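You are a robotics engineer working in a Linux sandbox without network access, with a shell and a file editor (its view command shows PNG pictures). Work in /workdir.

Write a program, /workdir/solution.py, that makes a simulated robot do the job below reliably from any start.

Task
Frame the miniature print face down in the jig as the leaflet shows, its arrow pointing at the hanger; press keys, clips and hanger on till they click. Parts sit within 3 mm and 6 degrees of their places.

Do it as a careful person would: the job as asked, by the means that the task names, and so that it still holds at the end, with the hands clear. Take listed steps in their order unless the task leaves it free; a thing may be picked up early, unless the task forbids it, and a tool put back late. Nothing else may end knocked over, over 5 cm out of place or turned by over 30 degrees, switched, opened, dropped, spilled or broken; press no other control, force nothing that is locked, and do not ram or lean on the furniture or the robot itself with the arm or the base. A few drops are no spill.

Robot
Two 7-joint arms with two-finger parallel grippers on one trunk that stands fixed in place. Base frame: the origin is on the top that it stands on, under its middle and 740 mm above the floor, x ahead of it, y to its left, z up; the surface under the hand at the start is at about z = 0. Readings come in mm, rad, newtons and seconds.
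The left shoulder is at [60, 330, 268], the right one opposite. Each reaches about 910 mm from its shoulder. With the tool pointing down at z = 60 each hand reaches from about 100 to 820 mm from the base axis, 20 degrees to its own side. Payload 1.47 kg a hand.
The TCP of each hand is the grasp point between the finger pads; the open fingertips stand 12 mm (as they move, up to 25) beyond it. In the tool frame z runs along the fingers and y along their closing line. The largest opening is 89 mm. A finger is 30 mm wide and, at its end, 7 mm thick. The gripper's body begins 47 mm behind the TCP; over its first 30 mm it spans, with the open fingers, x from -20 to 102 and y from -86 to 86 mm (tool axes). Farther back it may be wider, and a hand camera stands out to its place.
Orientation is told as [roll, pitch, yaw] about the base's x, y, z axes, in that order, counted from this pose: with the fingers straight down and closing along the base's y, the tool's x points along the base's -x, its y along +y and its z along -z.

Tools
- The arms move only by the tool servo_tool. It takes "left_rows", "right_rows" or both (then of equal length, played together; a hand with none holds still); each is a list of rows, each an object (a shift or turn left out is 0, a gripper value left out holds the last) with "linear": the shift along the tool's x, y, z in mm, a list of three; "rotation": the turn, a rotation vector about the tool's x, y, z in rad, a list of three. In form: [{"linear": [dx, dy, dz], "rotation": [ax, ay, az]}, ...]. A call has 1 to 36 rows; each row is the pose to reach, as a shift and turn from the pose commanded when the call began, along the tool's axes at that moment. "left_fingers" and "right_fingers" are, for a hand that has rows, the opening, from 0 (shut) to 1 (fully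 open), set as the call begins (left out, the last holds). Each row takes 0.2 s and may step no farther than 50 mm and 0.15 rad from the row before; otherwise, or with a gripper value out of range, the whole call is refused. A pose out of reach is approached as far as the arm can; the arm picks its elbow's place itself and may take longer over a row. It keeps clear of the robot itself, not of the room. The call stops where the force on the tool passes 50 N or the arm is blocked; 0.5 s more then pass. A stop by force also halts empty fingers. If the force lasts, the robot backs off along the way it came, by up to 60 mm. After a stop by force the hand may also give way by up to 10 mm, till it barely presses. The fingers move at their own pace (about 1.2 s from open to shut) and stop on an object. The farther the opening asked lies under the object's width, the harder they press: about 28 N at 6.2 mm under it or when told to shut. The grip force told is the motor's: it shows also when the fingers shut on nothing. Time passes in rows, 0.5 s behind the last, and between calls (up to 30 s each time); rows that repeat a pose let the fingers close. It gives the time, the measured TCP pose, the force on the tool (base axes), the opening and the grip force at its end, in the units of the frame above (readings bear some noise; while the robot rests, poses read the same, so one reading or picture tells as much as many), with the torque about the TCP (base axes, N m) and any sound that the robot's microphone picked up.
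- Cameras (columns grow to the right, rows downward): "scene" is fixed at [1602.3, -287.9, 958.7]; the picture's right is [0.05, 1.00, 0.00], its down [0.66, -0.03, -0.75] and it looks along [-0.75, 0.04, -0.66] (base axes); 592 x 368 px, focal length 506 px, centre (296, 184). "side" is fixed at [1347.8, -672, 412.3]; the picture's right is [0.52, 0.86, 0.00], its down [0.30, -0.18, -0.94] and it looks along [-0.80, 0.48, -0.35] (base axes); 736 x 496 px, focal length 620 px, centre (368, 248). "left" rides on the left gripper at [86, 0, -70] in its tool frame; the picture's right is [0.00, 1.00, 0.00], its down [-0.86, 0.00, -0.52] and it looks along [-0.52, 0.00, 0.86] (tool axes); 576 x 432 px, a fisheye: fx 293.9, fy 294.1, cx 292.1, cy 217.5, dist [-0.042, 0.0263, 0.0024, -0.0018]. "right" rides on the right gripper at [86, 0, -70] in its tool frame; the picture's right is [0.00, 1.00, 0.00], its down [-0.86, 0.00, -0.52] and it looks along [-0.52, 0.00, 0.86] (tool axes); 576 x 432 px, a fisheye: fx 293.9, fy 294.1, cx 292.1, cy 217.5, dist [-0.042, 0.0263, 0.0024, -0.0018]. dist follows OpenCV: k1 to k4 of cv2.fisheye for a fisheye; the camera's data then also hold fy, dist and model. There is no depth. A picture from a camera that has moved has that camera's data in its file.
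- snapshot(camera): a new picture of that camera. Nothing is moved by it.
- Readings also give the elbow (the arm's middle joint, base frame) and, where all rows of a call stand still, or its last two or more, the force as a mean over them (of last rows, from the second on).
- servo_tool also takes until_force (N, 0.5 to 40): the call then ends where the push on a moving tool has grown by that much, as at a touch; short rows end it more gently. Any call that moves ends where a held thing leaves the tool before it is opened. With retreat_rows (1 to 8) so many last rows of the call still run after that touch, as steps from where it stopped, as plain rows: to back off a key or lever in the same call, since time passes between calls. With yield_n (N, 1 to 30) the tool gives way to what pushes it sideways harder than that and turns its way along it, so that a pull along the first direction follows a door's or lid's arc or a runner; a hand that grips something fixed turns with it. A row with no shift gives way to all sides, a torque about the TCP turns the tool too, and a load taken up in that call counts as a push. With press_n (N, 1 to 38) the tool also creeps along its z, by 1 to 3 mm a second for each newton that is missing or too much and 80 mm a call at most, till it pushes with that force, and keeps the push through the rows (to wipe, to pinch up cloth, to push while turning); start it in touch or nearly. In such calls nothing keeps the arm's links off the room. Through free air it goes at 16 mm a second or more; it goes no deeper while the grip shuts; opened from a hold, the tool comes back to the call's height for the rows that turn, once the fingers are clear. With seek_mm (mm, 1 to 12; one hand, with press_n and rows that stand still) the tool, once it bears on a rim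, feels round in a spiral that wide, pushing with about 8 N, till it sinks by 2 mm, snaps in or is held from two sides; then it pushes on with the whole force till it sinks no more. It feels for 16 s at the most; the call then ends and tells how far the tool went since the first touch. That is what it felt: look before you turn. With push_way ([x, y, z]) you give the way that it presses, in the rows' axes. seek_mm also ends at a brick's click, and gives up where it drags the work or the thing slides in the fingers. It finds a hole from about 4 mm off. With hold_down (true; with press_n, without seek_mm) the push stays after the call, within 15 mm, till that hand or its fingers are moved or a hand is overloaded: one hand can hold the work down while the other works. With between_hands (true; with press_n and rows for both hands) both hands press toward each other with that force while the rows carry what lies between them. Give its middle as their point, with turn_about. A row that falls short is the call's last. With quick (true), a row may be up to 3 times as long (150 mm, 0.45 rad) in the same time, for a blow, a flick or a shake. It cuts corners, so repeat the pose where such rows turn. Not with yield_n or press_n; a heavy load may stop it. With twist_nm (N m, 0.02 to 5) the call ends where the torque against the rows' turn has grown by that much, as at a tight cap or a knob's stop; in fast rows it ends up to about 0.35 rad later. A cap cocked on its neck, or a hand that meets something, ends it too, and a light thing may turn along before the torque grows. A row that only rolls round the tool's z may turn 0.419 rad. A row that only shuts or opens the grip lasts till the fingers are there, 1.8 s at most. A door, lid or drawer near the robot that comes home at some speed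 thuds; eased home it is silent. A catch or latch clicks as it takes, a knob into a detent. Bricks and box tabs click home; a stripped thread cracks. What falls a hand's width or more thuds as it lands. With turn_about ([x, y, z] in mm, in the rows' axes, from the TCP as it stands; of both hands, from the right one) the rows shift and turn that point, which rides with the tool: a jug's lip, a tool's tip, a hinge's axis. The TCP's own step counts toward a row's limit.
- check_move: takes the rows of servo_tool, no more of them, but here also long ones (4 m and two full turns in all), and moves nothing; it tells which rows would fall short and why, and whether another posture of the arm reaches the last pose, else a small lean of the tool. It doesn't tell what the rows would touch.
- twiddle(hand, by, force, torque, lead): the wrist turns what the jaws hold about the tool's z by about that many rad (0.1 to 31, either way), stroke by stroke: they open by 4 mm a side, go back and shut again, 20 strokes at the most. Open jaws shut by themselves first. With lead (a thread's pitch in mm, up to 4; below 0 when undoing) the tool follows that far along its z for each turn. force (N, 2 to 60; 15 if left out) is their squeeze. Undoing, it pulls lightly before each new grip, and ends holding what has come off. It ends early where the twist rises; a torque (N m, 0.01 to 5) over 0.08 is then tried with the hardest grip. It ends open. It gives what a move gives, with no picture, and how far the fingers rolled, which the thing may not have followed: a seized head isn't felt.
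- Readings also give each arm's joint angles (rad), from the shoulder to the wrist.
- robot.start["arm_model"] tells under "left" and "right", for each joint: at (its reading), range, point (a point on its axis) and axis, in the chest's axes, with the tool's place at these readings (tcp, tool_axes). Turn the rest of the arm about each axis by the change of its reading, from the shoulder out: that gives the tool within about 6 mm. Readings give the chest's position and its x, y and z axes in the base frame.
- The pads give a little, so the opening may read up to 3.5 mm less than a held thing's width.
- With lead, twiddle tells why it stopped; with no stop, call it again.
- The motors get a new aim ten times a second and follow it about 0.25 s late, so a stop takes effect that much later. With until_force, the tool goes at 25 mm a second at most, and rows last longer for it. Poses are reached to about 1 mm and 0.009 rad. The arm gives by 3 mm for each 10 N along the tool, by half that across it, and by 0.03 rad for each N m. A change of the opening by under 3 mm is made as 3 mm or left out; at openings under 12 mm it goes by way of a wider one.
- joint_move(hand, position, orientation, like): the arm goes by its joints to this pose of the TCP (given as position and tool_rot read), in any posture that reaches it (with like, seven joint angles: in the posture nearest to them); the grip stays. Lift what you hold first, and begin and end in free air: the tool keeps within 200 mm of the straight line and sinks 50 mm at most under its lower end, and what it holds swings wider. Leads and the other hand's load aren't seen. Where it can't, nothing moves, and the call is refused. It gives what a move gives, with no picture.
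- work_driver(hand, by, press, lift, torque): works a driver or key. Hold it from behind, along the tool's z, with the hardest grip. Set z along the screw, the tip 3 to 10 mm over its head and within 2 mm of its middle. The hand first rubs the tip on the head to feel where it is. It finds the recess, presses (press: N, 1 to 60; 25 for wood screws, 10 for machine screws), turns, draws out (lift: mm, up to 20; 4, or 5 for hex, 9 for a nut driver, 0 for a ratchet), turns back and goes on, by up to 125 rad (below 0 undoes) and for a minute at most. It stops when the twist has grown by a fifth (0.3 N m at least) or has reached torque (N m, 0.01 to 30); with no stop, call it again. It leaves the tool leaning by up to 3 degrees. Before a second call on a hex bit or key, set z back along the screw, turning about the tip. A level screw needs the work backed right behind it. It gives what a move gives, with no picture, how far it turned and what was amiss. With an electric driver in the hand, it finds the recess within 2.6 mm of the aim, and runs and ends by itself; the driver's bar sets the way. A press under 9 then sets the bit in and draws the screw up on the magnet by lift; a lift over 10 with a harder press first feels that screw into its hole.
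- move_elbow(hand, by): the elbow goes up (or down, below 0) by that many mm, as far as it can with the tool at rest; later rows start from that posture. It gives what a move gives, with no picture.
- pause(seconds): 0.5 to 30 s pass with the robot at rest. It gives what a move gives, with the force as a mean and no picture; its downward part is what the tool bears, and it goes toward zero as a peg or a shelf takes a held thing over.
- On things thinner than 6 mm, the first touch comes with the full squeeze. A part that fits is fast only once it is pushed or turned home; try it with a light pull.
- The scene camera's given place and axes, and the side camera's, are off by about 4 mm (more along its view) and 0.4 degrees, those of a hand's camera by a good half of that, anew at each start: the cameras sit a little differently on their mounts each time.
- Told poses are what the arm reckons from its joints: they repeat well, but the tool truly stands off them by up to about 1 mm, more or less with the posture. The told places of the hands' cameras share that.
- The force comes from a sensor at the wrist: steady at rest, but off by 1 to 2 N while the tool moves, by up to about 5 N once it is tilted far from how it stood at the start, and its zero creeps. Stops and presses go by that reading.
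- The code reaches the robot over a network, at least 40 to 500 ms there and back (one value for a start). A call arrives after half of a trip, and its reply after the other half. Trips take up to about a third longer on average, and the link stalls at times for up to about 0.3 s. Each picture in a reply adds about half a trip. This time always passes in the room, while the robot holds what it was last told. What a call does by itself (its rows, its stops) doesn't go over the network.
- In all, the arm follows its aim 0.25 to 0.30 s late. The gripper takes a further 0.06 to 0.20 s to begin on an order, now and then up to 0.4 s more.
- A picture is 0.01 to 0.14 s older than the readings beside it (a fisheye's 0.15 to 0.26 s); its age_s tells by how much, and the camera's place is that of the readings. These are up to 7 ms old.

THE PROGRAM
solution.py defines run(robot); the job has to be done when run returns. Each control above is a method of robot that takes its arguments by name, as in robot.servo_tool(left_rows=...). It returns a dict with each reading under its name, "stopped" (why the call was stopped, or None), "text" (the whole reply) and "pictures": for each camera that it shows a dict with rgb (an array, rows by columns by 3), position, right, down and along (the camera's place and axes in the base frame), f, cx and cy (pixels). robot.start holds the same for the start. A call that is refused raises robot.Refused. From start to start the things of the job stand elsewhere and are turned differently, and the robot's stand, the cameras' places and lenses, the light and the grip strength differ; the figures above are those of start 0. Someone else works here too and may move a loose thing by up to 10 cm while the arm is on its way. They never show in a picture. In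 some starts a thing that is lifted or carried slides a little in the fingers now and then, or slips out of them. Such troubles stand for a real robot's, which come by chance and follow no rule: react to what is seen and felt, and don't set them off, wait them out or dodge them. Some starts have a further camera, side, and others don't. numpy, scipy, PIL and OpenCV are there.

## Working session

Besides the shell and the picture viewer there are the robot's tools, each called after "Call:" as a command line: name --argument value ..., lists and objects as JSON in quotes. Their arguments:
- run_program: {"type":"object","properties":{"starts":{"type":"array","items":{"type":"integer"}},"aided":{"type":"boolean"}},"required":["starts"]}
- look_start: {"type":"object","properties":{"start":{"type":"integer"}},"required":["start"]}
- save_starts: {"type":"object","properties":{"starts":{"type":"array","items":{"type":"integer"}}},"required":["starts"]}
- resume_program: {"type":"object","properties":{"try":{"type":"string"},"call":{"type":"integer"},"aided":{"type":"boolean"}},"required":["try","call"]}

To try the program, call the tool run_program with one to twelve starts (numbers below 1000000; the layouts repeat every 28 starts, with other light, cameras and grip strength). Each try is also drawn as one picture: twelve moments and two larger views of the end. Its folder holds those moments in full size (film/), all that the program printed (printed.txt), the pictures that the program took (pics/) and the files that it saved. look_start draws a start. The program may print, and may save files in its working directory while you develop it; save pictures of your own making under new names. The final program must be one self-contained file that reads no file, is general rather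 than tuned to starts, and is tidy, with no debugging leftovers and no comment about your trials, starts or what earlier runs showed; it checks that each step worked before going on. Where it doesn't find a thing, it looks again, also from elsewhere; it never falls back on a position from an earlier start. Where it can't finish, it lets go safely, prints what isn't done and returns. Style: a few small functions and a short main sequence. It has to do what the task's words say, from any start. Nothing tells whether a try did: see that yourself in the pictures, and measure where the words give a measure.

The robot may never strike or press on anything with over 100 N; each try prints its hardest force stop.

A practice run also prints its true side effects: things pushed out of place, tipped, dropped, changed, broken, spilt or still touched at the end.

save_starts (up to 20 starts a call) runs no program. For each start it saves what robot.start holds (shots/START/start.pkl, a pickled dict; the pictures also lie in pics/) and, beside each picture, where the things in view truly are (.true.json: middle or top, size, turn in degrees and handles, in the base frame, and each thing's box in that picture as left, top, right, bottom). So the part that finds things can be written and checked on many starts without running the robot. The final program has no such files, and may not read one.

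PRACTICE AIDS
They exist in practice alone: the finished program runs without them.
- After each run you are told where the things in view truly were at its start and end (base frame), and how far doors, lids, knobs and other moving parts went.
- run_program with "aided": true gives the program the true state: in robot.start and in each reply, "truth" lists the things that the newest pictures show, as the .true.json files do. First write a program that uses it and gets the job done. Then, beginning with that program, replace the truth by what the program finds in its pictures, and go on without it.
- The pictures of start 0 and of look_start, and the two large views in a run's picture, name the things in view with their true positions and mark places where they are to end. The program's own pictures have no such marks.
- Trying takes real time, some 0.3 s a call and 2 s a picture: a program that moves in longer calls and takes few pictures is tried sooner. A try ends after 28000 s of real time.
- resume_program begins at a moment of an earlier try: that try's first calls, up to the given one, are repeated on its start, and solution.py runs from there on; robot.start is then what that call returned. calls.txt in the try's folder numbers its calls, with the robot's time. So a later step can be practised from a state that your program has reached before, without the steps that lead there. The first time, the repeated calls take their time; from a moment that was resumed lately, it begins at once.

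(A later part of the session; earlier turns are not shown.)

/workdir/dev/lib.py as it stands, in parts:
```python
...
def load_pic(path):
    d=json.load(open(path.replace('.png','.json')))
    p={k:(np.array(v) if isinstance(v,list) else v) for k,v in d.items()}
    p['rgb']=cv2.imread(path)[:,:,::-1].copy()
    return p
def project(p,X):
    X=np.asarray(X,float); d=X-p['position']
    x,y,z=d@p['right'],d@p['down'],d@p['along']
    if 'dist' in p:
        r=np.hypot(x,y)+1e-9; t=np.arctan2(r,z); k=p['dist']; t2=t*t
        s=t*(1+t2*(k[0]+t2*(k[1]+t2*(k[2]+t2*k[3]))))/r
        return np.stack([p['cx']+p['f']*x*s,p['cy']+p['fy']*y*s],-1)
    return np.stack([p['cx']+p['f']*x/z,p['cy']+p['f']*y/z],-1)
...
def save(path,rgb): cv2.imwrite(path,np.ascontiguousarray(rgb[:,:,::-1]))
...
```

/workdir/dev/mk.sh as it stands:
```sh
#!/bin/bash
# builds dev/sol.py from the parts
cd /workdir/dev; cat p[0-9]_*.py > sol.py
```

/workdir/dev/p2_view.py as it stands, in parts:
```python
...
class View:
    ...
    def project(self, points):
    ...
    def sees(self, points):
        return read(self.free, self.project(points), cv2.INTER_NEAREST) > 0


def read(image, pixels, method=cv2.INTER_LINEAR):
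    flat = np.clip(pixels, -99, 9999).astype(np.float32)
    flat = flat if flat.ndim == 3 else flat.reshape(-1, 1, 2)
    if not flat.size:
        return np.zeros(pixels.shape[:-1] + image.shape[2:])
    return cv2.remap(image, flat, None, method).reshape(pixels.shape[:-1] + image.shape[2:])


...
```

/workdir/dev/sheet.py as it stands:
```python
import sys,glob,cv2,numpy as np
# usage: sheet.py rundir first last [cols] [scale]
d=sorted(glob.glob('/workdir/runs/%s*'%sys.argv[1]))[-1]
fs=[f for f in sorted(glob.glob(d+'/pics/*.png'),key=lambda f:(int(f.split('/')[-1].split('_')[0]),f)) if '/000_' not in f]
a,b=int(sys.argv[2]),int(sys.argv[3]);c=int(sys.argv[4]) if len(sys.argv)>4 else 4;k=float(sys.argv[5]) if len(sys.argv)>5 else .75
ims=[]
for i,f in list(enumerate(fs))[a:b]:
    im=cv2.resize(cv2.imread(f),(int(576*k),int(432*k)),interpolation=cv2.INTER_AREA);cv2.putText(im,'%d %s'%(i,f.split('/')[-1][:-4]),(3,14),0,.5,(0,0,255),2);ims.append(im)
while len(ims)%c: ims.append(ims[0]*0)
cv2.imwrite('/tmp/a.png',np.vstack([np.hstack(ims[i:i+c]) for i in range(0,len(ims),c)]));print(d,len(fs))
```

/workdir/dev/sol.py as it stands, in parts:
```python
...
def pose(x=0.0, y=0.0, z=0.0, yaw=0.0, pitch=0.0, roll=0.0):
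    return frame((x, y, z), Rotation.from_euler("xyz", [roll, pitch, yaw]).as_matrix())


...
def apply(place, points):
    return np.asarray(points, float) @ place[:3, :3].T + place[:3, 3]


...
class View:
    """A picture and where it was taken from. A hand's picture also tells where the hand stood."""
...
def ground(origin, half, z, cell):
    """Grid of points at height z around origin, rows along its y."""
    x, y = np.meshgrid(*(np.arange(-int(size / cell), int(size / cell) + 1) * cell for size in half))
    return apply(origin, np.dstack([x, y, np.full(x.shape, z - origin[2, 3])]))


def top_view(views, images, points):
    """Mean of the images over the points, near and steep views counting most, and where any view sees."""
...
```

Call:
run_program --starts '[24,8,19,5,13,27,2,23]'

```text
start 24: the program ran to its end; ended at 54 s after 43 calls; force stops 0; side effects: none; picture: runs/008_start24/film.png
truly, at the start (base frame, mm): short frame rail middle [698.0, -557.0, 21.0], turned -135.0 degrees; long frame rail middle [737.0, -387.0, 21.0], turned 135.0 degrees; short frame rail middle [208.0, -70.0, 21.0], turned -124.0 degrees; long frame rail middle [405.0, -55.0, 21.0], turned 135.0 degrees; clear pane middle [580.0, -424.0, 18.0], turned 135.0 degrees; window mat middle [647.0, -491.0, 18.0], turned 135.0 degrees; miniature print middle [368.0, -212.0, 18.0], turned 135.0 degrees; backing board middle [301.0, -145.0, 23.0], turned 135.0 degrees; butterfly key middle [836.0, -383.0, 16.0], turned -41.0 degrees; butterfly key middle [844.0, -325.0, 16.0], turned -21.0 degrees; butterfly key middle [690.0, -201.0, 16.0], turned 58.0 degrees; butterfly key middle [629.0, -150.0, 16.0], turned 121.0 degrees; brass clip middle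 [535.0, -101.0, 15.0], turned 70.0 degrees; brass clip middle [878.0, -396.0, 15.0], turned -88.0 degrees; brass clip middle [583.0, -116.0, 15.0], turned -94.0 degrees; brass clip middle [304.0, -32.0, 15.0], turned 12.0 degrees
truly, at the end (base frame, mm): short frame rail middle [698.0, -557.0, 21.0], turned -135.0 degrees; long frame rail middle [737.0, -387.0, 21.0], turned 135.0 degrees; short frame rail middle [208.0, -70.0, 21.0], turned -124.0 degrees; long frame rail middle [405.0, -55.0, 21.0], turned 135.0 degrees; clear pane middle [580.0, -424.0, 18.0], turned 135.0 degrees; window mat middle [647.0, -491.0, 18.0], turned 135.0 degrees; miniature print middle [368.0, -212.0, 18.0], turned 135.0 degrees; backing board middle [301.0, -145.0, 23.0], turned 135.0 degrees; butterfly key middle [836.0, -383.0, 16.0], turned -41.0 degrees; butterfly key middle [844.0, -325.0, 16.0], turned -21.0 degrees; butterfly key middle [690.0, -201.0, 16.0], turned 58.0 degrees; butterfly key middle [629.0, -150.0, 16.0], turned 121.0 degrees; brass clip middle [535.0, -101.0, 15.0], turned 70.0 degrees; brass clip middle [878.0, -396.0, 15.0], turned -88.0 degrees; brass clip middle [583.0, -116.0, 15.0], turned -94.0 degrees; brass clip middle [304.0, -32.0, 15.0], turned 12.0 degrees
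[ 531.5  -262.63    9.  ] 45.05502642398293 [ 0.66 -0.65  1.88  0.25  0.31  0.04]

start 8: the program ran to its end; ended at 63 s after 44 calls; force stops 0; side effects: none; picture: runs/008_start8/film.png
truly, at the start (base frame, mm): short frame rail middle [749.0, -546.0, 21.0], turned 110.0 degrees; long frame rail middle [857.0, -447.0, 21.0], turned -159.0 degrees; short frame rail middle [229.0, -62.0, 21.0], turned 94.0 degrees; long frame rail middle [405.0, -55.0, 21.0], turned 135.0 degrees; clear pane middle [580.0, -424.0, 18.0], turned 135.0 degrees; window mat middle [647.0, -491.0, 18.0], turned 135.0 degrees; miniature print middle [368.0, -212.0, 18.0], turned 135.0 degrees; backing board middle [389.0, 111.0, 21.0], turned 131.0 degrees; butterfly key middle [648.0, -189.0, 16.0], turned -22.0 degrees; butterfly key middle [691.0, -167.0, 16.0], turned -7.0 degrees; butterfly key middle [594.0, -133.0, 16.0], turned 118.0 degrees; butterfly key middle [474.0, -39.0, 16.0], turned 68.0 degrees; brass clip middle [686.0, -297.0, 15.0], turned 133.0 degrees; brass clip middle [809.0, -366.0, 15.0], turned 154.0 degrees; brass clip middle [384.0, -103.0, 15.0], turned -160.0 degrees; brass clip middle [290.0, 7.0, 15.0], turned 61.0 degrees
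truly, at the end (base frame, mm): short frame rail middle [749.0, -546.0, 21.0], turned 110.0 degrees; long frame rail middle [857.0, -447.0, 21.0], turned -159.0 degrees; short frame rail middle [229.0, -62.0, 21.0], turned 94.0 degrees; long frame rail middle [405.0, -55.0, 21.0], turned 135.0 degrees; clear pane middle [580.0, -424.0, 18.0], turned 135.0 degrees; window mat middle [647.0, -491.0, 18.0], turned 135.0 degrees; miniature print middle [368.0, -212.0, 18.0], turned 135.0 degrees; backing board middle [389.0, 111.0, 21.0], turned 131.0 degrees; butterfly key middle [648.0, -189.0, 16.0], turned -22.0 degrees; butterfly key middle [691.0, -167.0, 16.0], turned -7.0 degrees; butterfly key middle [594.0, -133.0, 16.0], turned 118.0 degrees; butterfly key middle [474.0, -39.0, 16.0], turned 68.0 degrees; brass clip middle [686.0, -297.0, 15.0], turned 133.0 degrees; brass clip middle [809.0, -366.0, 15.0], turned 154.0 degrees; brass clip middle [384.0, -103.0, 15.0], turned -160.0 degrees; brass clip middle [290.0, 7.0, 15.0], turned 61.0 degrees
[ 530.57 -259.86    9.  ] 45.050838916925514 [ 1.   -0.36 -1.96 -0.46  0.35 -0.12]

start 19: the program ran to its end; ended at 79 s after 43 calls; force stops 0; side effects: none; picture: runs/008_start19/film.png
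truly, at the start (base frame, mm): short frame rail middle [719.0, -556.0, 21.0], turned 20.0 degrees; long frame rail middle [750.0, -393.0, 21.0], turned 126.0 degrees; short frame rail middle [255.0, -48.0, 21.0], turned -16.0 degrees; long frame rail middle [405.0, -55.0, 21.0], turned 135.0 degrees; clear pane middle [580.0, -424.0, 18.0], turned 135.0 degrees; window mat middle [647.0, -491.0, 18.0], turned 135.0 degrees; miniature print middle [368.0, -212.0, 18.0], turned 135.0 degrees; backing board middle [301.0, -145.0, 23.0], turned 135.0 degrees; butterfly key middle [767.0, -283.0, 16.0], turned 89.0 degrees; butterfly key middle [699.0, -194.0, 16.0], turned 99.0 degrees; butterfly key middle [475.0, -165.0, 16.0], turned 139.0 degrees; butterfly key middle [519.0, 2.0, 16.0], turned 103.0 degrees; brass clip middle [884.0, -431.0, 15.0], turned -49.0 degrees; brass clip middle [666.0, -260.0, 15.0], turned 135.0 degrees; brass clip middle [438.0, 73.0, 15.0], turned -53.0 degrees; brass clip middle [520.0, -90.0, 15.0], turned -129.0 degrees
truly, at the end (base frame, mm): short frame rail middle [719.0, -556.0, 21.0], turned 20.0 degrees; long frame rail middle [750.0, -393.0, 21.0], turned 126.0 degrees; short frame rail middle [255.0, -48.0, 21.0], turned -16.0 degrees; long frame rail middle [405.0, -55.0, 21.0], turned 135.0 degrees; clear pane middle [580.0, -424.0, 18.0], turned 135.0 degrees; window mat middle [647.0, -491.0, 18.0], turned 135.0 degrees; miniature print middle [368.0, -212.0, 18.0], turned 135.0 degrees; backing board middle [301.0, -145.0, 23.0], turned 135.0 degrees; butterfly key middle [767.0, -283.0, 16.0], turned 89.0 degrees; butterfly key middle [699.0, -194.0, 16.0], turned 99.0 degrees; butterfly key middle [475.0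, -165.0, 16.0], turned 139.0 degrees; butterfly key middle [519.0, 2.0, 16.0], turned 103.0 degrees; brass clip middle [884.0, -431.0, 15.0], turned -49.0 degrees; brass clip middle [666.0, -260.0, 15.0], turned 135.0 degrees; brass clip middle [438.0, 73.0, 15.0], turned -53.0 degrees; brass clip middle [520.0, -90.0, 15.0], turned -129.0 degrees
[ 529.17 -260.46    9.  ] 44.93729466495062 [ 0.07 -1.35 -0.49 -0.04  0.23 -0.14]

start 5: the program ran to its end; ended at 57 s after 43 calls; force stops 0; side effects: none; picture: runs/008_start5/film.png
truly, at the start (base frame, mm): short frame rail middle [744.0, -571.0, 21.0], turned 161.0 degrees; long frame rail middle [737.0, -387.0, 21.0], turned 135.0 degrees; short frame rail middle [243.0, -104.0, 21.0], turned 32.0 degrees; long frame rail middle [405.0, -55.0, 21.0], turned 135.0 degrees; clear pane middle [580.0, -424.0, 18.0], turned 135.0 degrees; window mat middle [647.0, -491.0, 18.0], turned 135.0 degrees; miniature print middle [368.0, -212.0, 18.0], turned 135.0 degrees; backing board middle [318.0, -167.0, 23.0], turned -11.0 degrees; butterfly key middle [530.0, -106.0, 16.0], turned 143.0 degrees; butterfly key middle [742.0, -331.0, 16.0], turned 53.0 degrees; butterfly key middle [646.0, -122.0, 16.0], turned 162.0 degrees; butterfly key middle [664.0, -203.0, 16.0], turned -159.0 degrees; brass clip middle [679.0, -157.0, 15.0], turned 20.0 degrees; brass clip middle [795.0, -317.0, 15.0], turned 112.0 degrees; brass clip middle [471.0, -30.0, 15.0], turned 12.0 degrees; brass clip middle [437.0, 8.0, 15.0], turned -127.0 degrees
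truly, at the end (base frame, mm): short frame rail middle [744.0, -571.0, 21.0], turned 161.0 degrees; long frame rail middle [737.0, -387.0, 21.0], turned 135.0 degrees; short frame rail middle [243.0, -104.0, 21.0], turned 32.0 degrees; long frame rail middle [405.0, -55.0, 21.0], turned 135.0 degrees; clear pane middle [580.0, -424.0, 18.0], turned 135.0 degrees; window mat middle [647.0, -491.0, 18.0], turned 135.0 degrees; miniature print middle [368.0, -212.0, 18.0], turned 135.0 degrees; backing board middle [318.0, -167.0, 23.0], turned -11.0 degrees; butterfly key middle [530.0, -106.0, 16.0], turned 143.0 degrees; butterfly key middle [742.0, -331.0, 16.0], turned 53.0 degrees; butterfly key middle [646.0, -122.0, 16.0], turned 162.0 degrees; butterfly key middle [664.0, -203.0, 16.0], turned -159.0 degrees; brass clip middle [679.0, -157.0, 15.0], turned 20.0 degrees; brass clip middle [795.0, -317.0, 15.0], turned 112.0 degrees; brass clip middle [471.0, -30.0, 15.0], turned 12.0 degrees; brass clip middle [437.0, 8.0, 15.0], turned -127.0 degrees
[ 530.19 -261.87    9.  ] 44.77471174037049 [ 0.7  -1.19  2.46 -0.22  0.36  0.07]

start 13: the program ran to its end; ended at 65 s after 43 calls; force stops 0; side effects: none; picture: runs/008_start13/film.png
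truly, at the start (base frame, mm): short frame rail middle [728.0, -562.0, 21.0], turned -15.0 degrees; long frame rail middle [846.0, -448.0, 21.0], turned -140.0 degrees; short frame rail middle [252.0, -49.0, 21.0], turned 85.0 degrees; long frame rail middle [405.0, -55.0, 21.0], turned 135.0 degrees; clear pane middle [580.0, -424.0, 18.0], turned 135.0 degrees; window mat middle [647.0, -491.0, 18.0], turned 135.0 degrees; miniature print middle [368.0, -213.0, 22.0], turned 135.0 degrees; backing board middle [392.0, -224.0, 23.0], turned 130.0 degrees; butterfly key middle [818.0, -324.0, 16.0], turned 97.0 degrees; butterfly key middle [752.0, -326.0, 16.0], turned 74.0 degrees; butterfly key middle [389.0, 120.0, 16.0], turned 80.0 degrees; butterfly key middle [577.0, -109.0, 16.0], turned 88.0 degrees; brass clip middle [634.0, -312.0, 15.0], turned 41.0 degrees; brass clip middle [808.0, -371.0, 15.0], turned 29.0 degrees; brass clip middle [313.0, -133.0, 15.0], turned -134.0 degrees; brass clip middle [523.0, -1.0, 15.0], turned -77.0 degrees
truly, at the end (base frame, mm): short frame rail middle [728.0, -562.0, 21.0], turned -15.0 degrees; long frame rail middle [846.0, -448.0, 21.0], turned -140.0 degrees; short frame rail middle [252.0, -49.0, 21.0], turned 85.0 degrees; long frame rail middle [405.0, -55.0, 21.0], turned 135.0 degrees; clear pane middle [580.0, -424.0, 18.0], turned 135.0 degrees; window mat middle [647.0, -491.0, 18.0], turned 135.0 degrees; miniature print middle [368.0, -213.0, 22.0], turned 135.0 degrees; backing board middle [392.0, -224.0, 23.0], turned 130.0 degrees; butterfly key middle [818.0, -324.0, 16.0], turned 97.0 degrees; butterfly key middle [752.0, -326.0, 16.0], turned 74.0 degrees; butterfly key middle [389.0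, 120.0, 16.0], turned 80.0 degrees; butterfly key middle [577.0, -109.0, 16.0], turned 88.0 degrees; brass clip middle [634.0, -312.0, 15.0], turned 41.0 degrees; brass clip middle [808.0, -371.0, 15.0], turned 29.0 degrees; brass clip middle [313.0, -133.0, 15.0], turned -134.0 degrees; brass clip middle [523.0, -1.0, 15.0], turned -77.0 degrees
[ 529.77 -262.71    9.  ] 44.855379487732975 [ 0.98  2.85  3.43 -0.14  0.   -0.07]

start 27: the program ran to its end; ended at 51 s after 43 calls; force stops 0; side effects: none; picture: runs/008_start27/film.png
truly, at the start (base frame, mm): short frame rail middle [745.0, -551.0, 21.0], turned 175.0 degrees; long frame rail middle [737.0, -387.0, 21.0], turned 135.0 degrees; short frame rail middle [239.0, -97.0, 21.0], turned -135.0 degrees; long frame rail middle [414.0, -109.0, 21.0], turned -53.0 degrees; clear pane middle [580.0, -424.0, 18.0], turned 135.0 degrees; window mat middle [647.0, -491.0, 18.0], turned 135.0 degrees; miniature print middle [368.0, -212.0, 18.0], turned 135.0 degrees; backing board middle [301.0, -145.0, 23.0], turned 135.0 degrees; butterfly key middle [806.0, -291.0, 16.0], turned 52.0 degrees; butterfly key middle [661.0, -382.0, 16.0], turned -15.0 degrees; butterfly key middle [612.0, -143.0, 16.0], turned 73.0 degrees; butterfly key middle [450.0, 53.0, 16.0], turned 168.0 degrees; brass clip middle [704.0, -424.0, 15.0], turned 51.0 degrees; brass clip middle [805.0, -375.0, 15.0], turned 163.0 degrees; brass clip middle [245.0, -19.0, 15.0], turned 65.0 degrees; brass clip middle [385.0, 32.0, 15.0], turned -86.0 degrees
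truly, at the end (base frame, mm): short frame rail middle [745.0, -551.0, 21.0], turned 175.0 degrees; long frame rail middle [737.0, -387.0, 21.0], turned 135.0 degrees; short frame rail middle [239.0, -97.0, 21.0], turned -135.0 degrees; long frame rail middle [414.0, -109.0, 21.0], turned -53.0 degrees; clear pane middle [580.0, -424.0, 18.0], turned 135.0 degrees; window mat middle [647.0, -491.0, 18.0], turned 135.0 degrees; miniature print middle [368.0, -212.0, 18.0], turned 135.0 degrees; backing board middle [301.0, -145.0, 23.0], turned 135.0 degrees; butterfly key middle [806.0, -291.0, 16.0], turned 52.0 degrees; butterfly key middle [661.0, -382.0, 16.0], turned -15.0 degrees; butterfly key middle [612.0, -143.0, 16.0], turned 73.0 degrees; butterfly key middle [450.0, 53.0, 16.0], turned 168.0 degrees; brass clip middle [704.0, -424.0, 15.0], turned 51.0 degrees; brass clip middle [805.0, -375.0, 15.0], turned 163.0 degrees; brass clip middle [245.0, -19.0, 15.0], turned 65.0 degrees; brass clip middle [385.0, 32.0, 15.0], turned -86.0 degrees
[ 530.84 -262.32    9.  ] 44.71655271177971 [-0.26  0.76 -4.98 -0.36  0.29  0.22]

start 2: the program ran to its end; ended at 52 s after 43 calls; force stops 0; side effects: none; picture: runs/008_start2/film.png
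truly, at the start (base frame, mm): short frame rail middle [738.0, -546.0, 21.0], turned 37.0 degrees; long frame rail middle [786.0, -417.0, 21.0], turned -34.0 degrees; short frame rail middle [259.0, -9.0, 21.0], turned 48.0 degrees; long frame rail middle [405.0, -55.0, 21.0], turned 135.0 degrees; clear pane middle [580.0, -424.0, 18.0], turned 135.0 degrees; window mat middle [647.0, -491.0, 18.0], turned 135.0 degrees; miniature print middle [368.0, -212.0, 18.0], turned 135.0 degrees; backing board middle [301.0, -145.0, 23.0], turned 135.0 degrees; butterfly key middle [763.0, -283.0, 16.0], turned 120.0 degrees; butterfly key middle [893.0, -413.0, 16.0], turned 57.0 degrees; butterfly key middle [477.0, -63.0, 16.0], turned -63.0 degrees; butterfly key middle [369.0, -92.0, 16.0], turned -38.0 degrees; brass clip middle [667.0, -316.0, 15.0], turned 62.0 degrees; brass clip middle [660.0, -391.0, 15.0], turned -134.0 degrees; brass clip middle [602.0, -96.0, 15.0], turned -136.0 degrees; brass clip middle [522.0, -127.0, 15.0], turned -45.0 degrees
truly, at the end (base frame, mm): short frame rail middle [738.0, -546.0, 21.0], turned 37.0 degrees; long frame rail middle [786.0, -417.0, 21.0], turned -34.0 degrees; short frame rail middle [259.0, -9.0, 21.0], turned 48.0 degrees; long frame rail middle [405.0, -55.0, 21.0], turned 135.0 degrees; clear pane middle [580.0, -424.0, 18.0], turned 135.0 degrees; window mat middle [647.0, -491.0, 18.0], turned 135.0 degrees; miniature print middle [368.0, -212.0, 18.0], turned 135.0 degrees; backing board middle [301.0, -145.0, 23.0], turned 135.0 degrees; butterfly key middle [763.0, -283.0, 16.0], turned 120.0 degrees; butterfly key middle [893.0, -413.0, 16.0], turned 57.0 degrees; butterfly key middle [477.0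, -63.0, 16.0], turned -63.0 degrees; butterfly key middle [369.0, -92.0, 16.0], turned -38.0 degrees; brass clip middle [667.0, -316.0, 15.0], turned 62.0 degrees; brass clip middle [660.0, -391.0, 15.0], turned -134.0 degrees; brass clip middle [602.0, -96.0, 15.0], turned -136.0 degrees; brass clip middle [522.0, -127.0, 15.0], turned -45.0 degrees
[ 530.48 -261.69    9.  ] 44.675500126453436 [-0.25  2.78  0.28 -0.23  0.11  0.49]

start 23: the program ran to its end; ended at 69 s after 43 calls; force stops 0; side effects: none; picture: runs/008_start23/film.png
truly, at the start (base frame, mm): short frame rail middle [698.0, -557.0, 21.0], turned -135.0 degrees; long frame rail middle [823.0, -445.0, 21.0], turned -57.0 degrees; short frame rail middle [242.0, -62.0, 21.0], turned -96.0 degrees; long frame rail middle [480.0, -54.0, 21.0], turned -137.0 degrees; clear pane middle [580.0, -424.0, 18.0], turned 135.0 degrees; window mat middle [647.0, -491.0, 18.0], turned 135.0 degrees; miniature print middle [368.0, -212.0, 18.0], turned 135.0 degrees; backing board middle [387.0, 23.0, 21.0], turned -179.0 degrees; butterfly key middle [500.0, -131.0, 16.0], turned 145.0 degrees; butterfly key middle [452.0, -149.0, 16.0], turned -60.0 degrees; butterfly key middle [596.0, -98.0, 16.0], turned 81.0 degrees; butterfly key middle [610.0, -327.0, 16.0], turned -96.0 degrees; brass clip middle [697.0, -368.0, 15.0], turned -39.0 degrees; brass clip middle [739.0, -266.0, 15.0], turned 12.0 degrees; brass clip middle [464.0, 4.0, 15.0], turned 135.0 degrees; brass clip middle [531.0, -88.0, 15.0], turned -82.0 degrees
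truly, at the end (base frame, mm): short frame rail middle [698.0, -557.0, 21.0], turned -135.0 degrees; long frame rail middle [823.0, -445.0, 21.0], turned -57.0 degrees; short frame rail middle [242.0, -62.0, 21.0], turned -96.0 degrees; long frame rail middle [480.0, -54.0, 21.0], turned -137.0 degrees; clear pane middle [580.0, -424.0, 18.0], turned 135.0 degrees; window mat middle [647.0, -491.0, 18.0], turned 135.0 degrees; miniature print middle [368.0, -212.0, 18.0], turned 135.0 degrees; backing board middle [387.0, 23.0, 21.0], turned -179.0 degrees; butterfly key middle [500.0, -131.0, 16.0], turned 145.0 degrees; butterfly key middle [452.0, -149.0, 16.0], turned -60.0 degrees; butterfly key middle [596.0, -98.0, 16.0], turned 81.0 degrees; butterfly key middle [610.0, -327.0, 16.0], turned -96.0 degrees; brass clip middle [697.0, -368.0, 15.0], turned -39.0 degrees; brass clip middle [739.0, -266.0, 15.0], turned 12.0 degrees; brass clip middle [464.0, 4.0, 15.0], turned 135.0 degrees; brass clip middle [531.0, -88.0, 15.0], turned -82.0 degrees
[ 529.84 -261.95    9.  ] 45.087138424462424 [ 0.08 -2.46  0.46 -0.35  0.04  0.16]
```

```bash
cd /workdir; python3 dev/sheet.py 008_start13 2 14 4 0.8; ls runs/008_start13
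```

```text
/workdir/runs/008_start13 14
cal.pkl
calls.txt
film
film.png
pics
printed.txt
solution.py
```

View /tmp/a.png

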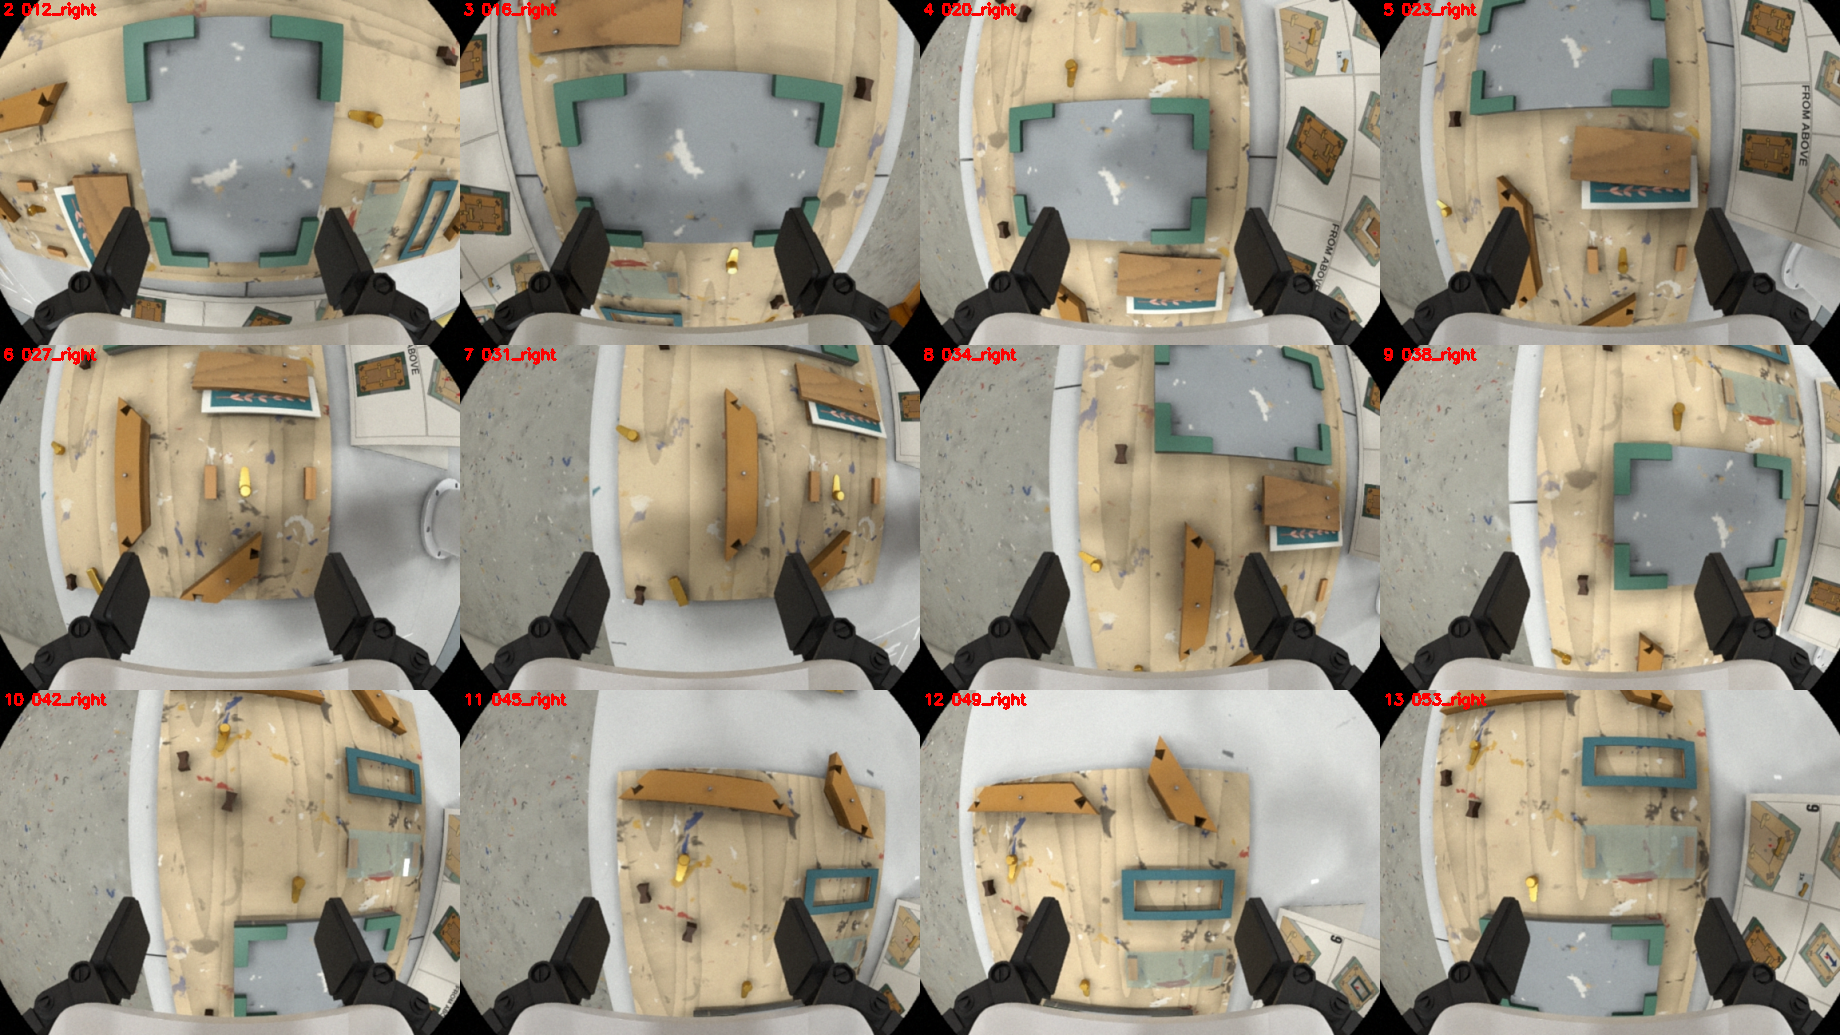

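```bash
cd /workdir/dev
cat > data.py <<'E'
from sol import *
from lib import load_pic,save
import pickle,glob,json,time
np.set_printoptions(precision=2,suppress=True,linewidth=200)
def pics(d,cam='right'):
    return [f for f in sorted(glob.glob(d+'/pics/*_%s.png'%cam),key=lambda f:int(f.split('/')[-1].split('_')[0])) if '/000_' not in f]
def truth(s):
    T={}
    for f in glob.glob(f'/workdir/shots/{s%28}/pics/*.true.json'):
        for t in json.load(open(f))['things']: T[(t['name'],tuple(t['centre']))]=t
    return list(T.values())
def load(d,a=0,b=14):
    jig,leaflet,mount=pickle.load(open(d+'/cal.pkl','rb'))
    return jig,leaflet,mount,[View(load_pic(f),mount,89) for f in pics(d)[a:b]],truth(int(d.split('start')[-1]))
RUNS=sorted(glob.glob('/workdir/runs/008_*'))
E
python3 - <<'E'
from data import *
ims=[]
for d in RUNS[:8]:
    jig,L,m,vs,T=load(d,4)
    pts=ground(jig@pose(20,0,yaw=np.pi/2),(420,220),15,1.0)
    ims.append(np.dstack([top_view(vs,[v.rgb[...,k].copy() for v in vs],pts)[0] for k in range(3)])[::-1])
save('/tmp/a.png',np.vstack([np.hstack(ims[i:i+2]) for i in range(0,8,2)])[:882*2].astype(np.uint8)[:1323])
E
```

```text
(no output)
```

View /tmp/a.png

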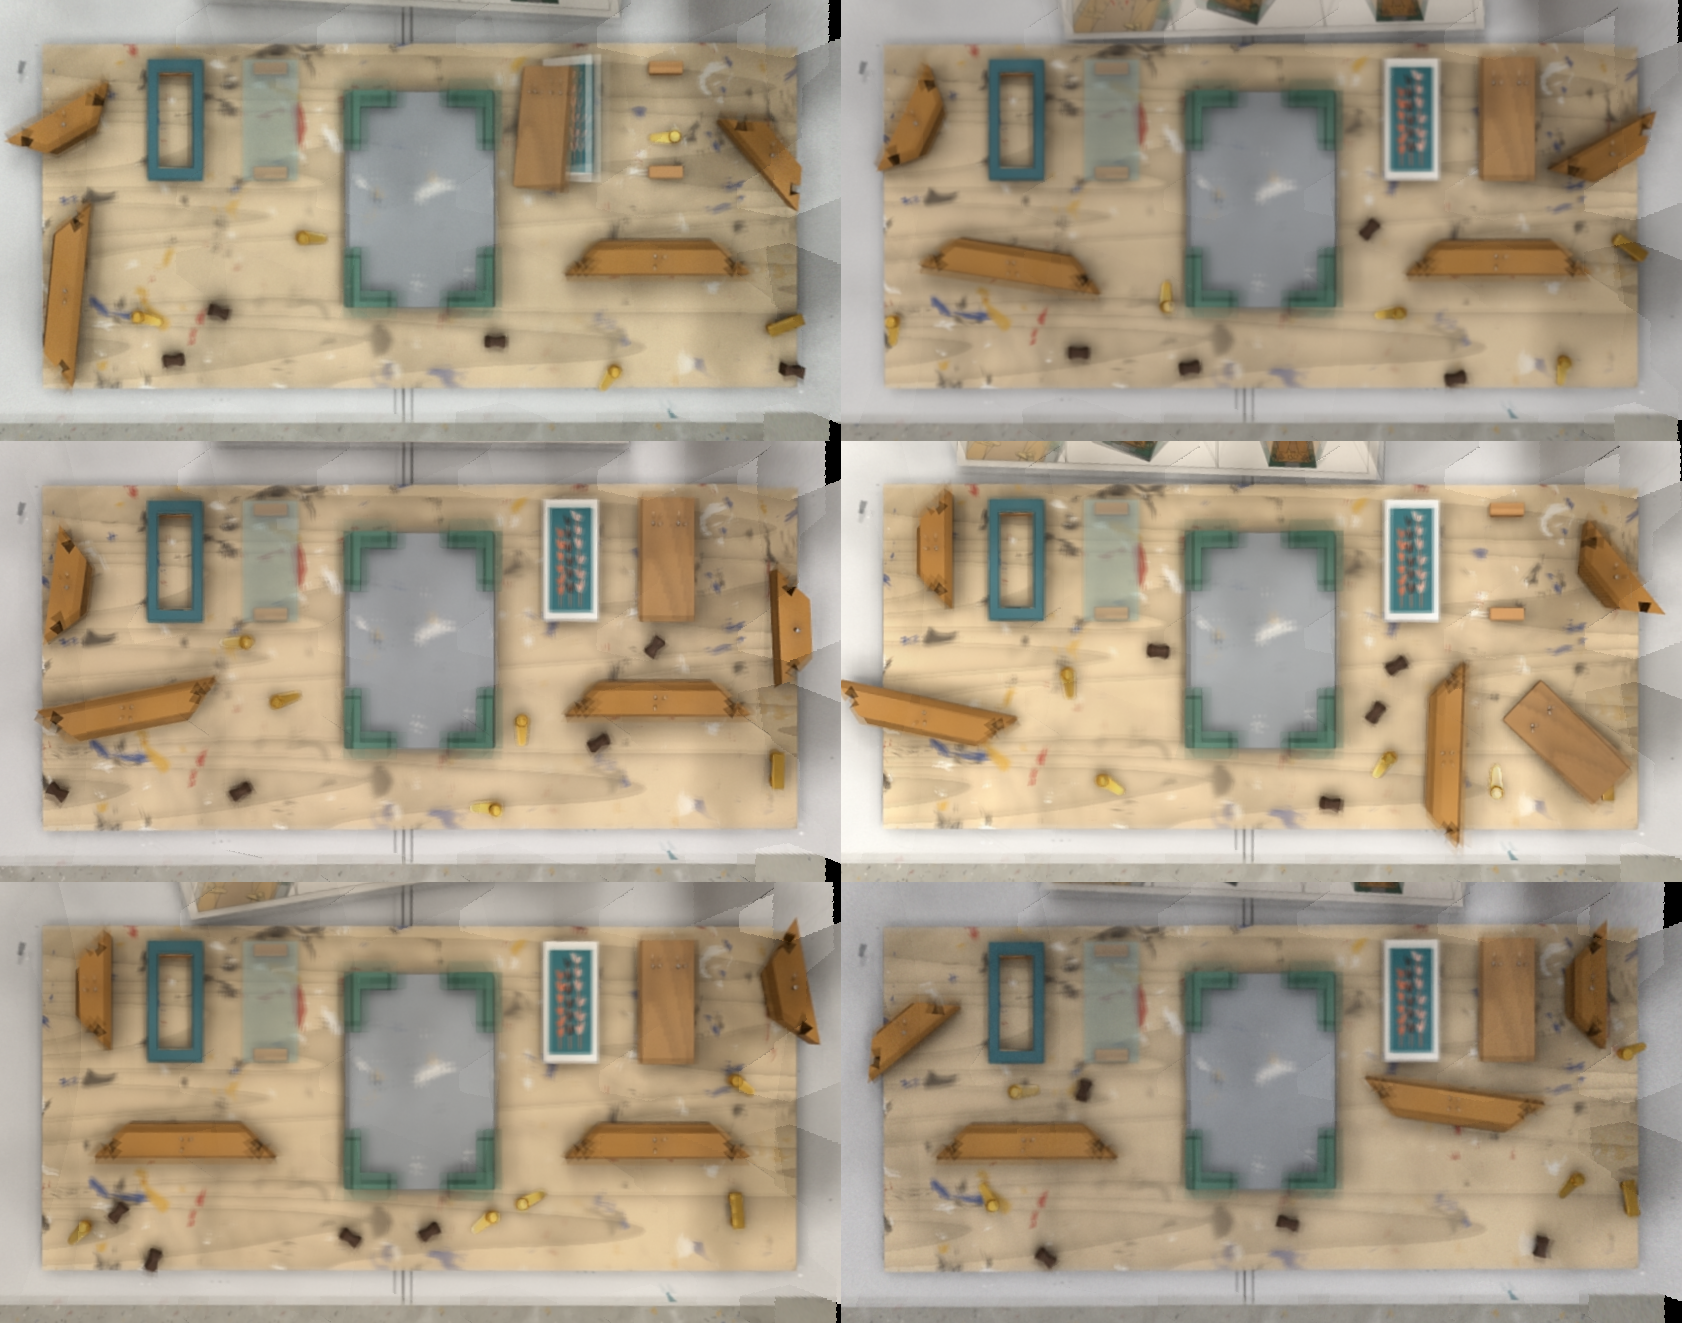

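```bash
cd /workdir/dev; cat > /tmp/c.py <<'E'
import sys;sys.path.insert(0,'/workdir/dev')
from data import *
import collections
def feats(v,jig):
    log=np.log(cv2.GaussianBlur(v.rgb,(0,0),.7)+8)
    pts=ground(pose(),(150,370),0,6).reshape(-1,3);pts=apply(jig,pts[abs(pts[:,1])>85]+[15,0,0]);pts=pts[v.sees(pts)]
    ref=np.median(read(log,v.project(pts)),0);r=log-ref
    return np.dstack([r.mean(2),r[...,0]-r[...,1],r[...,1]-r[...,2]]),pts,ref
S=collections.defaultdict(list)
for d in RUNS:
    jig,L,m,vs,T=load(d,4)
    refs=[]
    for v in vs:
        F,pts,ref=feats(v,jig);refs.append(ref);S['board'].append(read(F,v.project(pts)))
        for t in T:
            if t['tilt']>2: continue
            P=pose(*t['centre'][:2],0,np.radians(t['yaw']));n=t['name']
            loc={'short frame rail':[(x,y,27) for x in(-20,-10,10,20) for y in(-8,0,6)],'long frame rail':[(x,y,27) for x in(-40,-10,10,40) for y in(-8,0,6)],'clear pane':[(x,y,19) for x in(-20,0,20) for y in(-40,-20,0,20,40)],'window mat':[(x,y,19) for x in(-21,21) for y in(-40,0,40)],'miniature print':[(x,y,19) for x in(-25,25) for y in(-40,0,40)],'backing board':[(x,y,23) for x in(-20,0,20) for y in(-20,0,20)],'butterfly key':[(0,0,22)],'brass clip':[(0,-9.5,20),(0,2,12),(0,8,12)]}[n]
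            p=apply(P,loc);p=p[v.sees(p)&(np.linalg.norm(p-v.place[:3,3],axis=1)<330)]
            if len(p): S[n].append(read(F,v.project(p)))
    print(d[-7:],np.exp(np.mean(refs,0)),np.std(refs,0))
for n,a in S.items():
    a=np.vstack(a);print('%18s'%n,*np.percentile(a,[3,15,50,85,97],axis=0).T)
img=np.full((700,1600,3),255,np.uint8)
for i,(n,a) in enumerate(S.items()):
    a=np.vstack(a);a=a[::max(1,len(a)//(6000 if i==0 else 500))];c=[(200,200,200),(0,0,255),(0,0,255),(0,200,0),(200,200,0),(255,0,255),(255,0,0),(0,0,0),(0,180,255)][i]
    for l,x,y in a:
        cv2.circle(img,(int(450+x*450),int(500-y*400)),2,c,-1);cv2.circle(img,(int(1400+l*300),int(500-y*400)),2,c,-1)
    cv2.putText(img,n,(5,20+20*i),0,.6,c,2)
cv2.imwrite('/tmp/a.png',img)
E
python3 /tmp/c.py
```

```text
start13 [190.7  171.41 141.28] [0.08 0.09 0.1 ]
start19 [172.4  152.07 126.54] [0.06 0.07 0.07]
_start2 [195.2  170.49 140.71] [0.06 0.07 0.07]
start23 [211.23 184.84 151.08] [0.07 0.08 0.09]
start24 [189.63 164.73 132.57] [0.08 0.09 0.09]
start27 [170.78 150.05 126.9 ] [0.04 0.05 0.06]
_start5 [185.08 167.16 138.76] [0.06 0.08 0.08]
_start8 [188.87 170.83 144.16] [0.07 0.08 0.08]
             board [-0.74 -0.34 -0.01  0.15  0.25] [-0.36 -0.05 -0.01  0.05  0.21] [-0.2  -0.02  0.01  0.07  0.42]
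        clear pane [-0.27 -0.2  -0.11 -0.05 -0.01] [-0.16 -0.15 -0.13 -0.12 -0.04] [-0.12 -0.1  -0.08 -0.06 -0.04]
     butterfly key [-1.01 -0.88 -0.76 -0.66 -0.6 ] [0.06 0.09 0.12 0.14 0.15] [-0.06 -0.04 -0.01  0.02  0.04]
        brass clip [-0.68 -0.5  -0.22  0.17  0.44] [-0.13 -0.04  0.1   0.14  0.17] [-0.11  0.39  0.58  0.62  0.67]
  short frame rail [-0.81 -0.61 -0.43 -0.33 -0.24] [0.17 0.19 0.21 0.22 0.24] [0.34 0.37 0.41 0.45 0.47]
   long frame rail [-0.47 -0.39 -0.26 -0.19 -0.13] [0.13 0.16 0.19 0.21 0.23] [0.31 0.35 0.38 0.42 0.44]
        window mat [-0.69 -0.61 -0.52 -0.45 -0.4 ] [-0.56 -0.54 -0.52 -0.49 -0.47] [-0.27 -0.26 -0.24 -0.23 -0.22]
   miniature print [0.06 0.18 0.33 0.41 0.52] [-0.16 -0.14 -0.1  -0.08 -0.06] [-0.18 -0.17 -0.14 -0.13 -0.11]
     backing board [-0.44 -0.34 -0.27 -0.2  -0.17] [0.06 0.1  0.13 0.15 0.16] [0.17 0.18 0.19 0.21 0.22]
```

View /tmp/a.png

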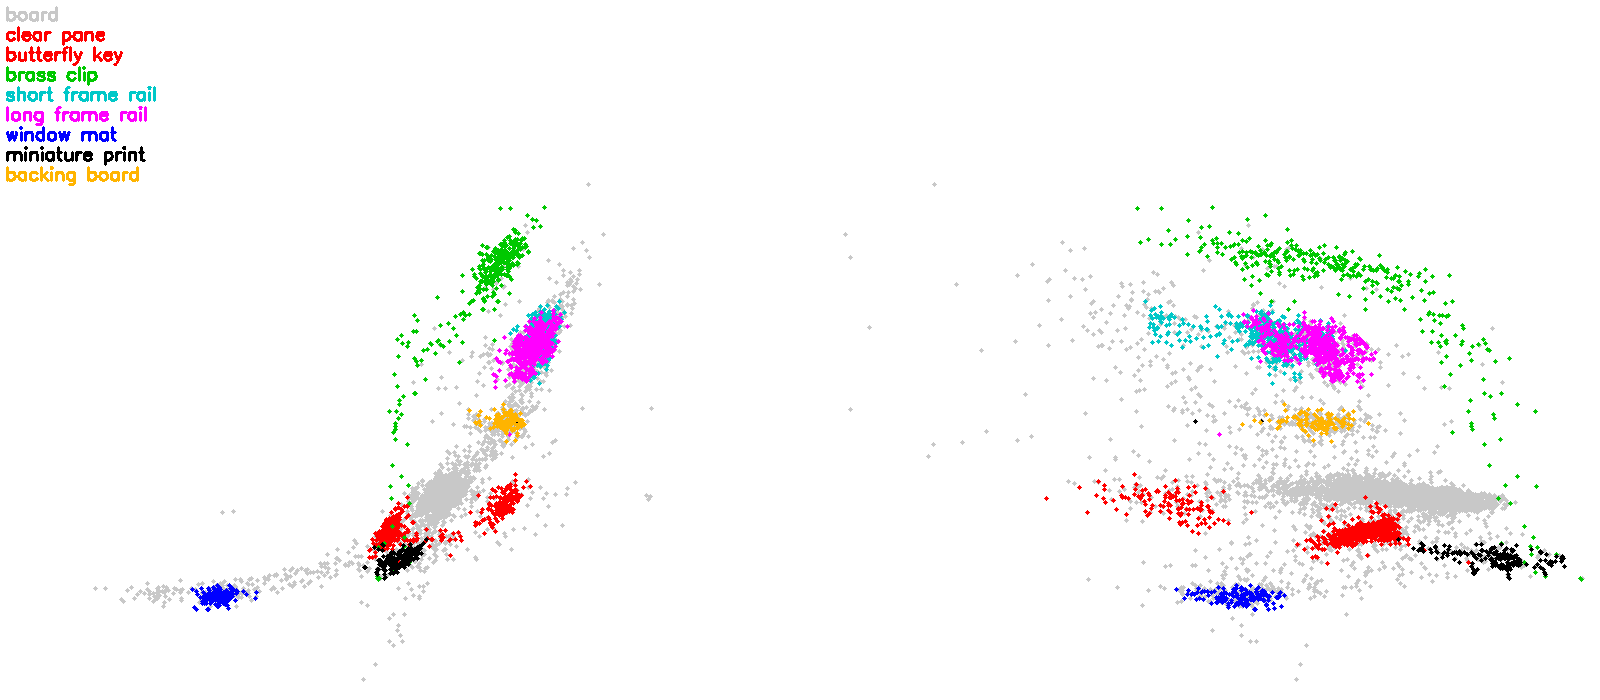

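```bash
cd /workdir/dev; python3 - <<'E'
from data import *
from lib import top
# close looks at hanger, clip and backing pins from earlier close-up run
fs=pics('/workdir/runs/005_start24');P=[load_pic(f) for f in fs]
def best(c,n):
    sc=[]
    for i,p in enumerate(P):
        v=View(p,opening=89)
        if v.sees(np.array([c]))[0]: sc.append((np.linalg.norm(v.place[:3,3]-c),i))
    return [i for _,i in sorted(sc)[:n]]
rows=[]
for c in [(393,52,15),(535,-101,15),(264,-182,25)]:
    c=np.array(c,float);r=[]
    for i in (best(c,5)*2)[:5]:
        u,v=View(P[i]).project(c).round().astype(int);im=np.pad(P[i]['rgb'],((60,60),(60,60),(0,0)))[v+15:v+105,u+15:u+105]
        im=cv2.resize(im,None,fx=4,fy=4,interpolation=cv2.INTER_CUBIC);cv2.putText(im,str(i)+' '+str((P[i]['position']-c).round()),(3,15),0,.5,(255,0,0),1);r.append(im)
    rows.append(np.hstack(r))
save('/tmp/a.png',np.vstack(rows))
E
```

```text
(no output)
```

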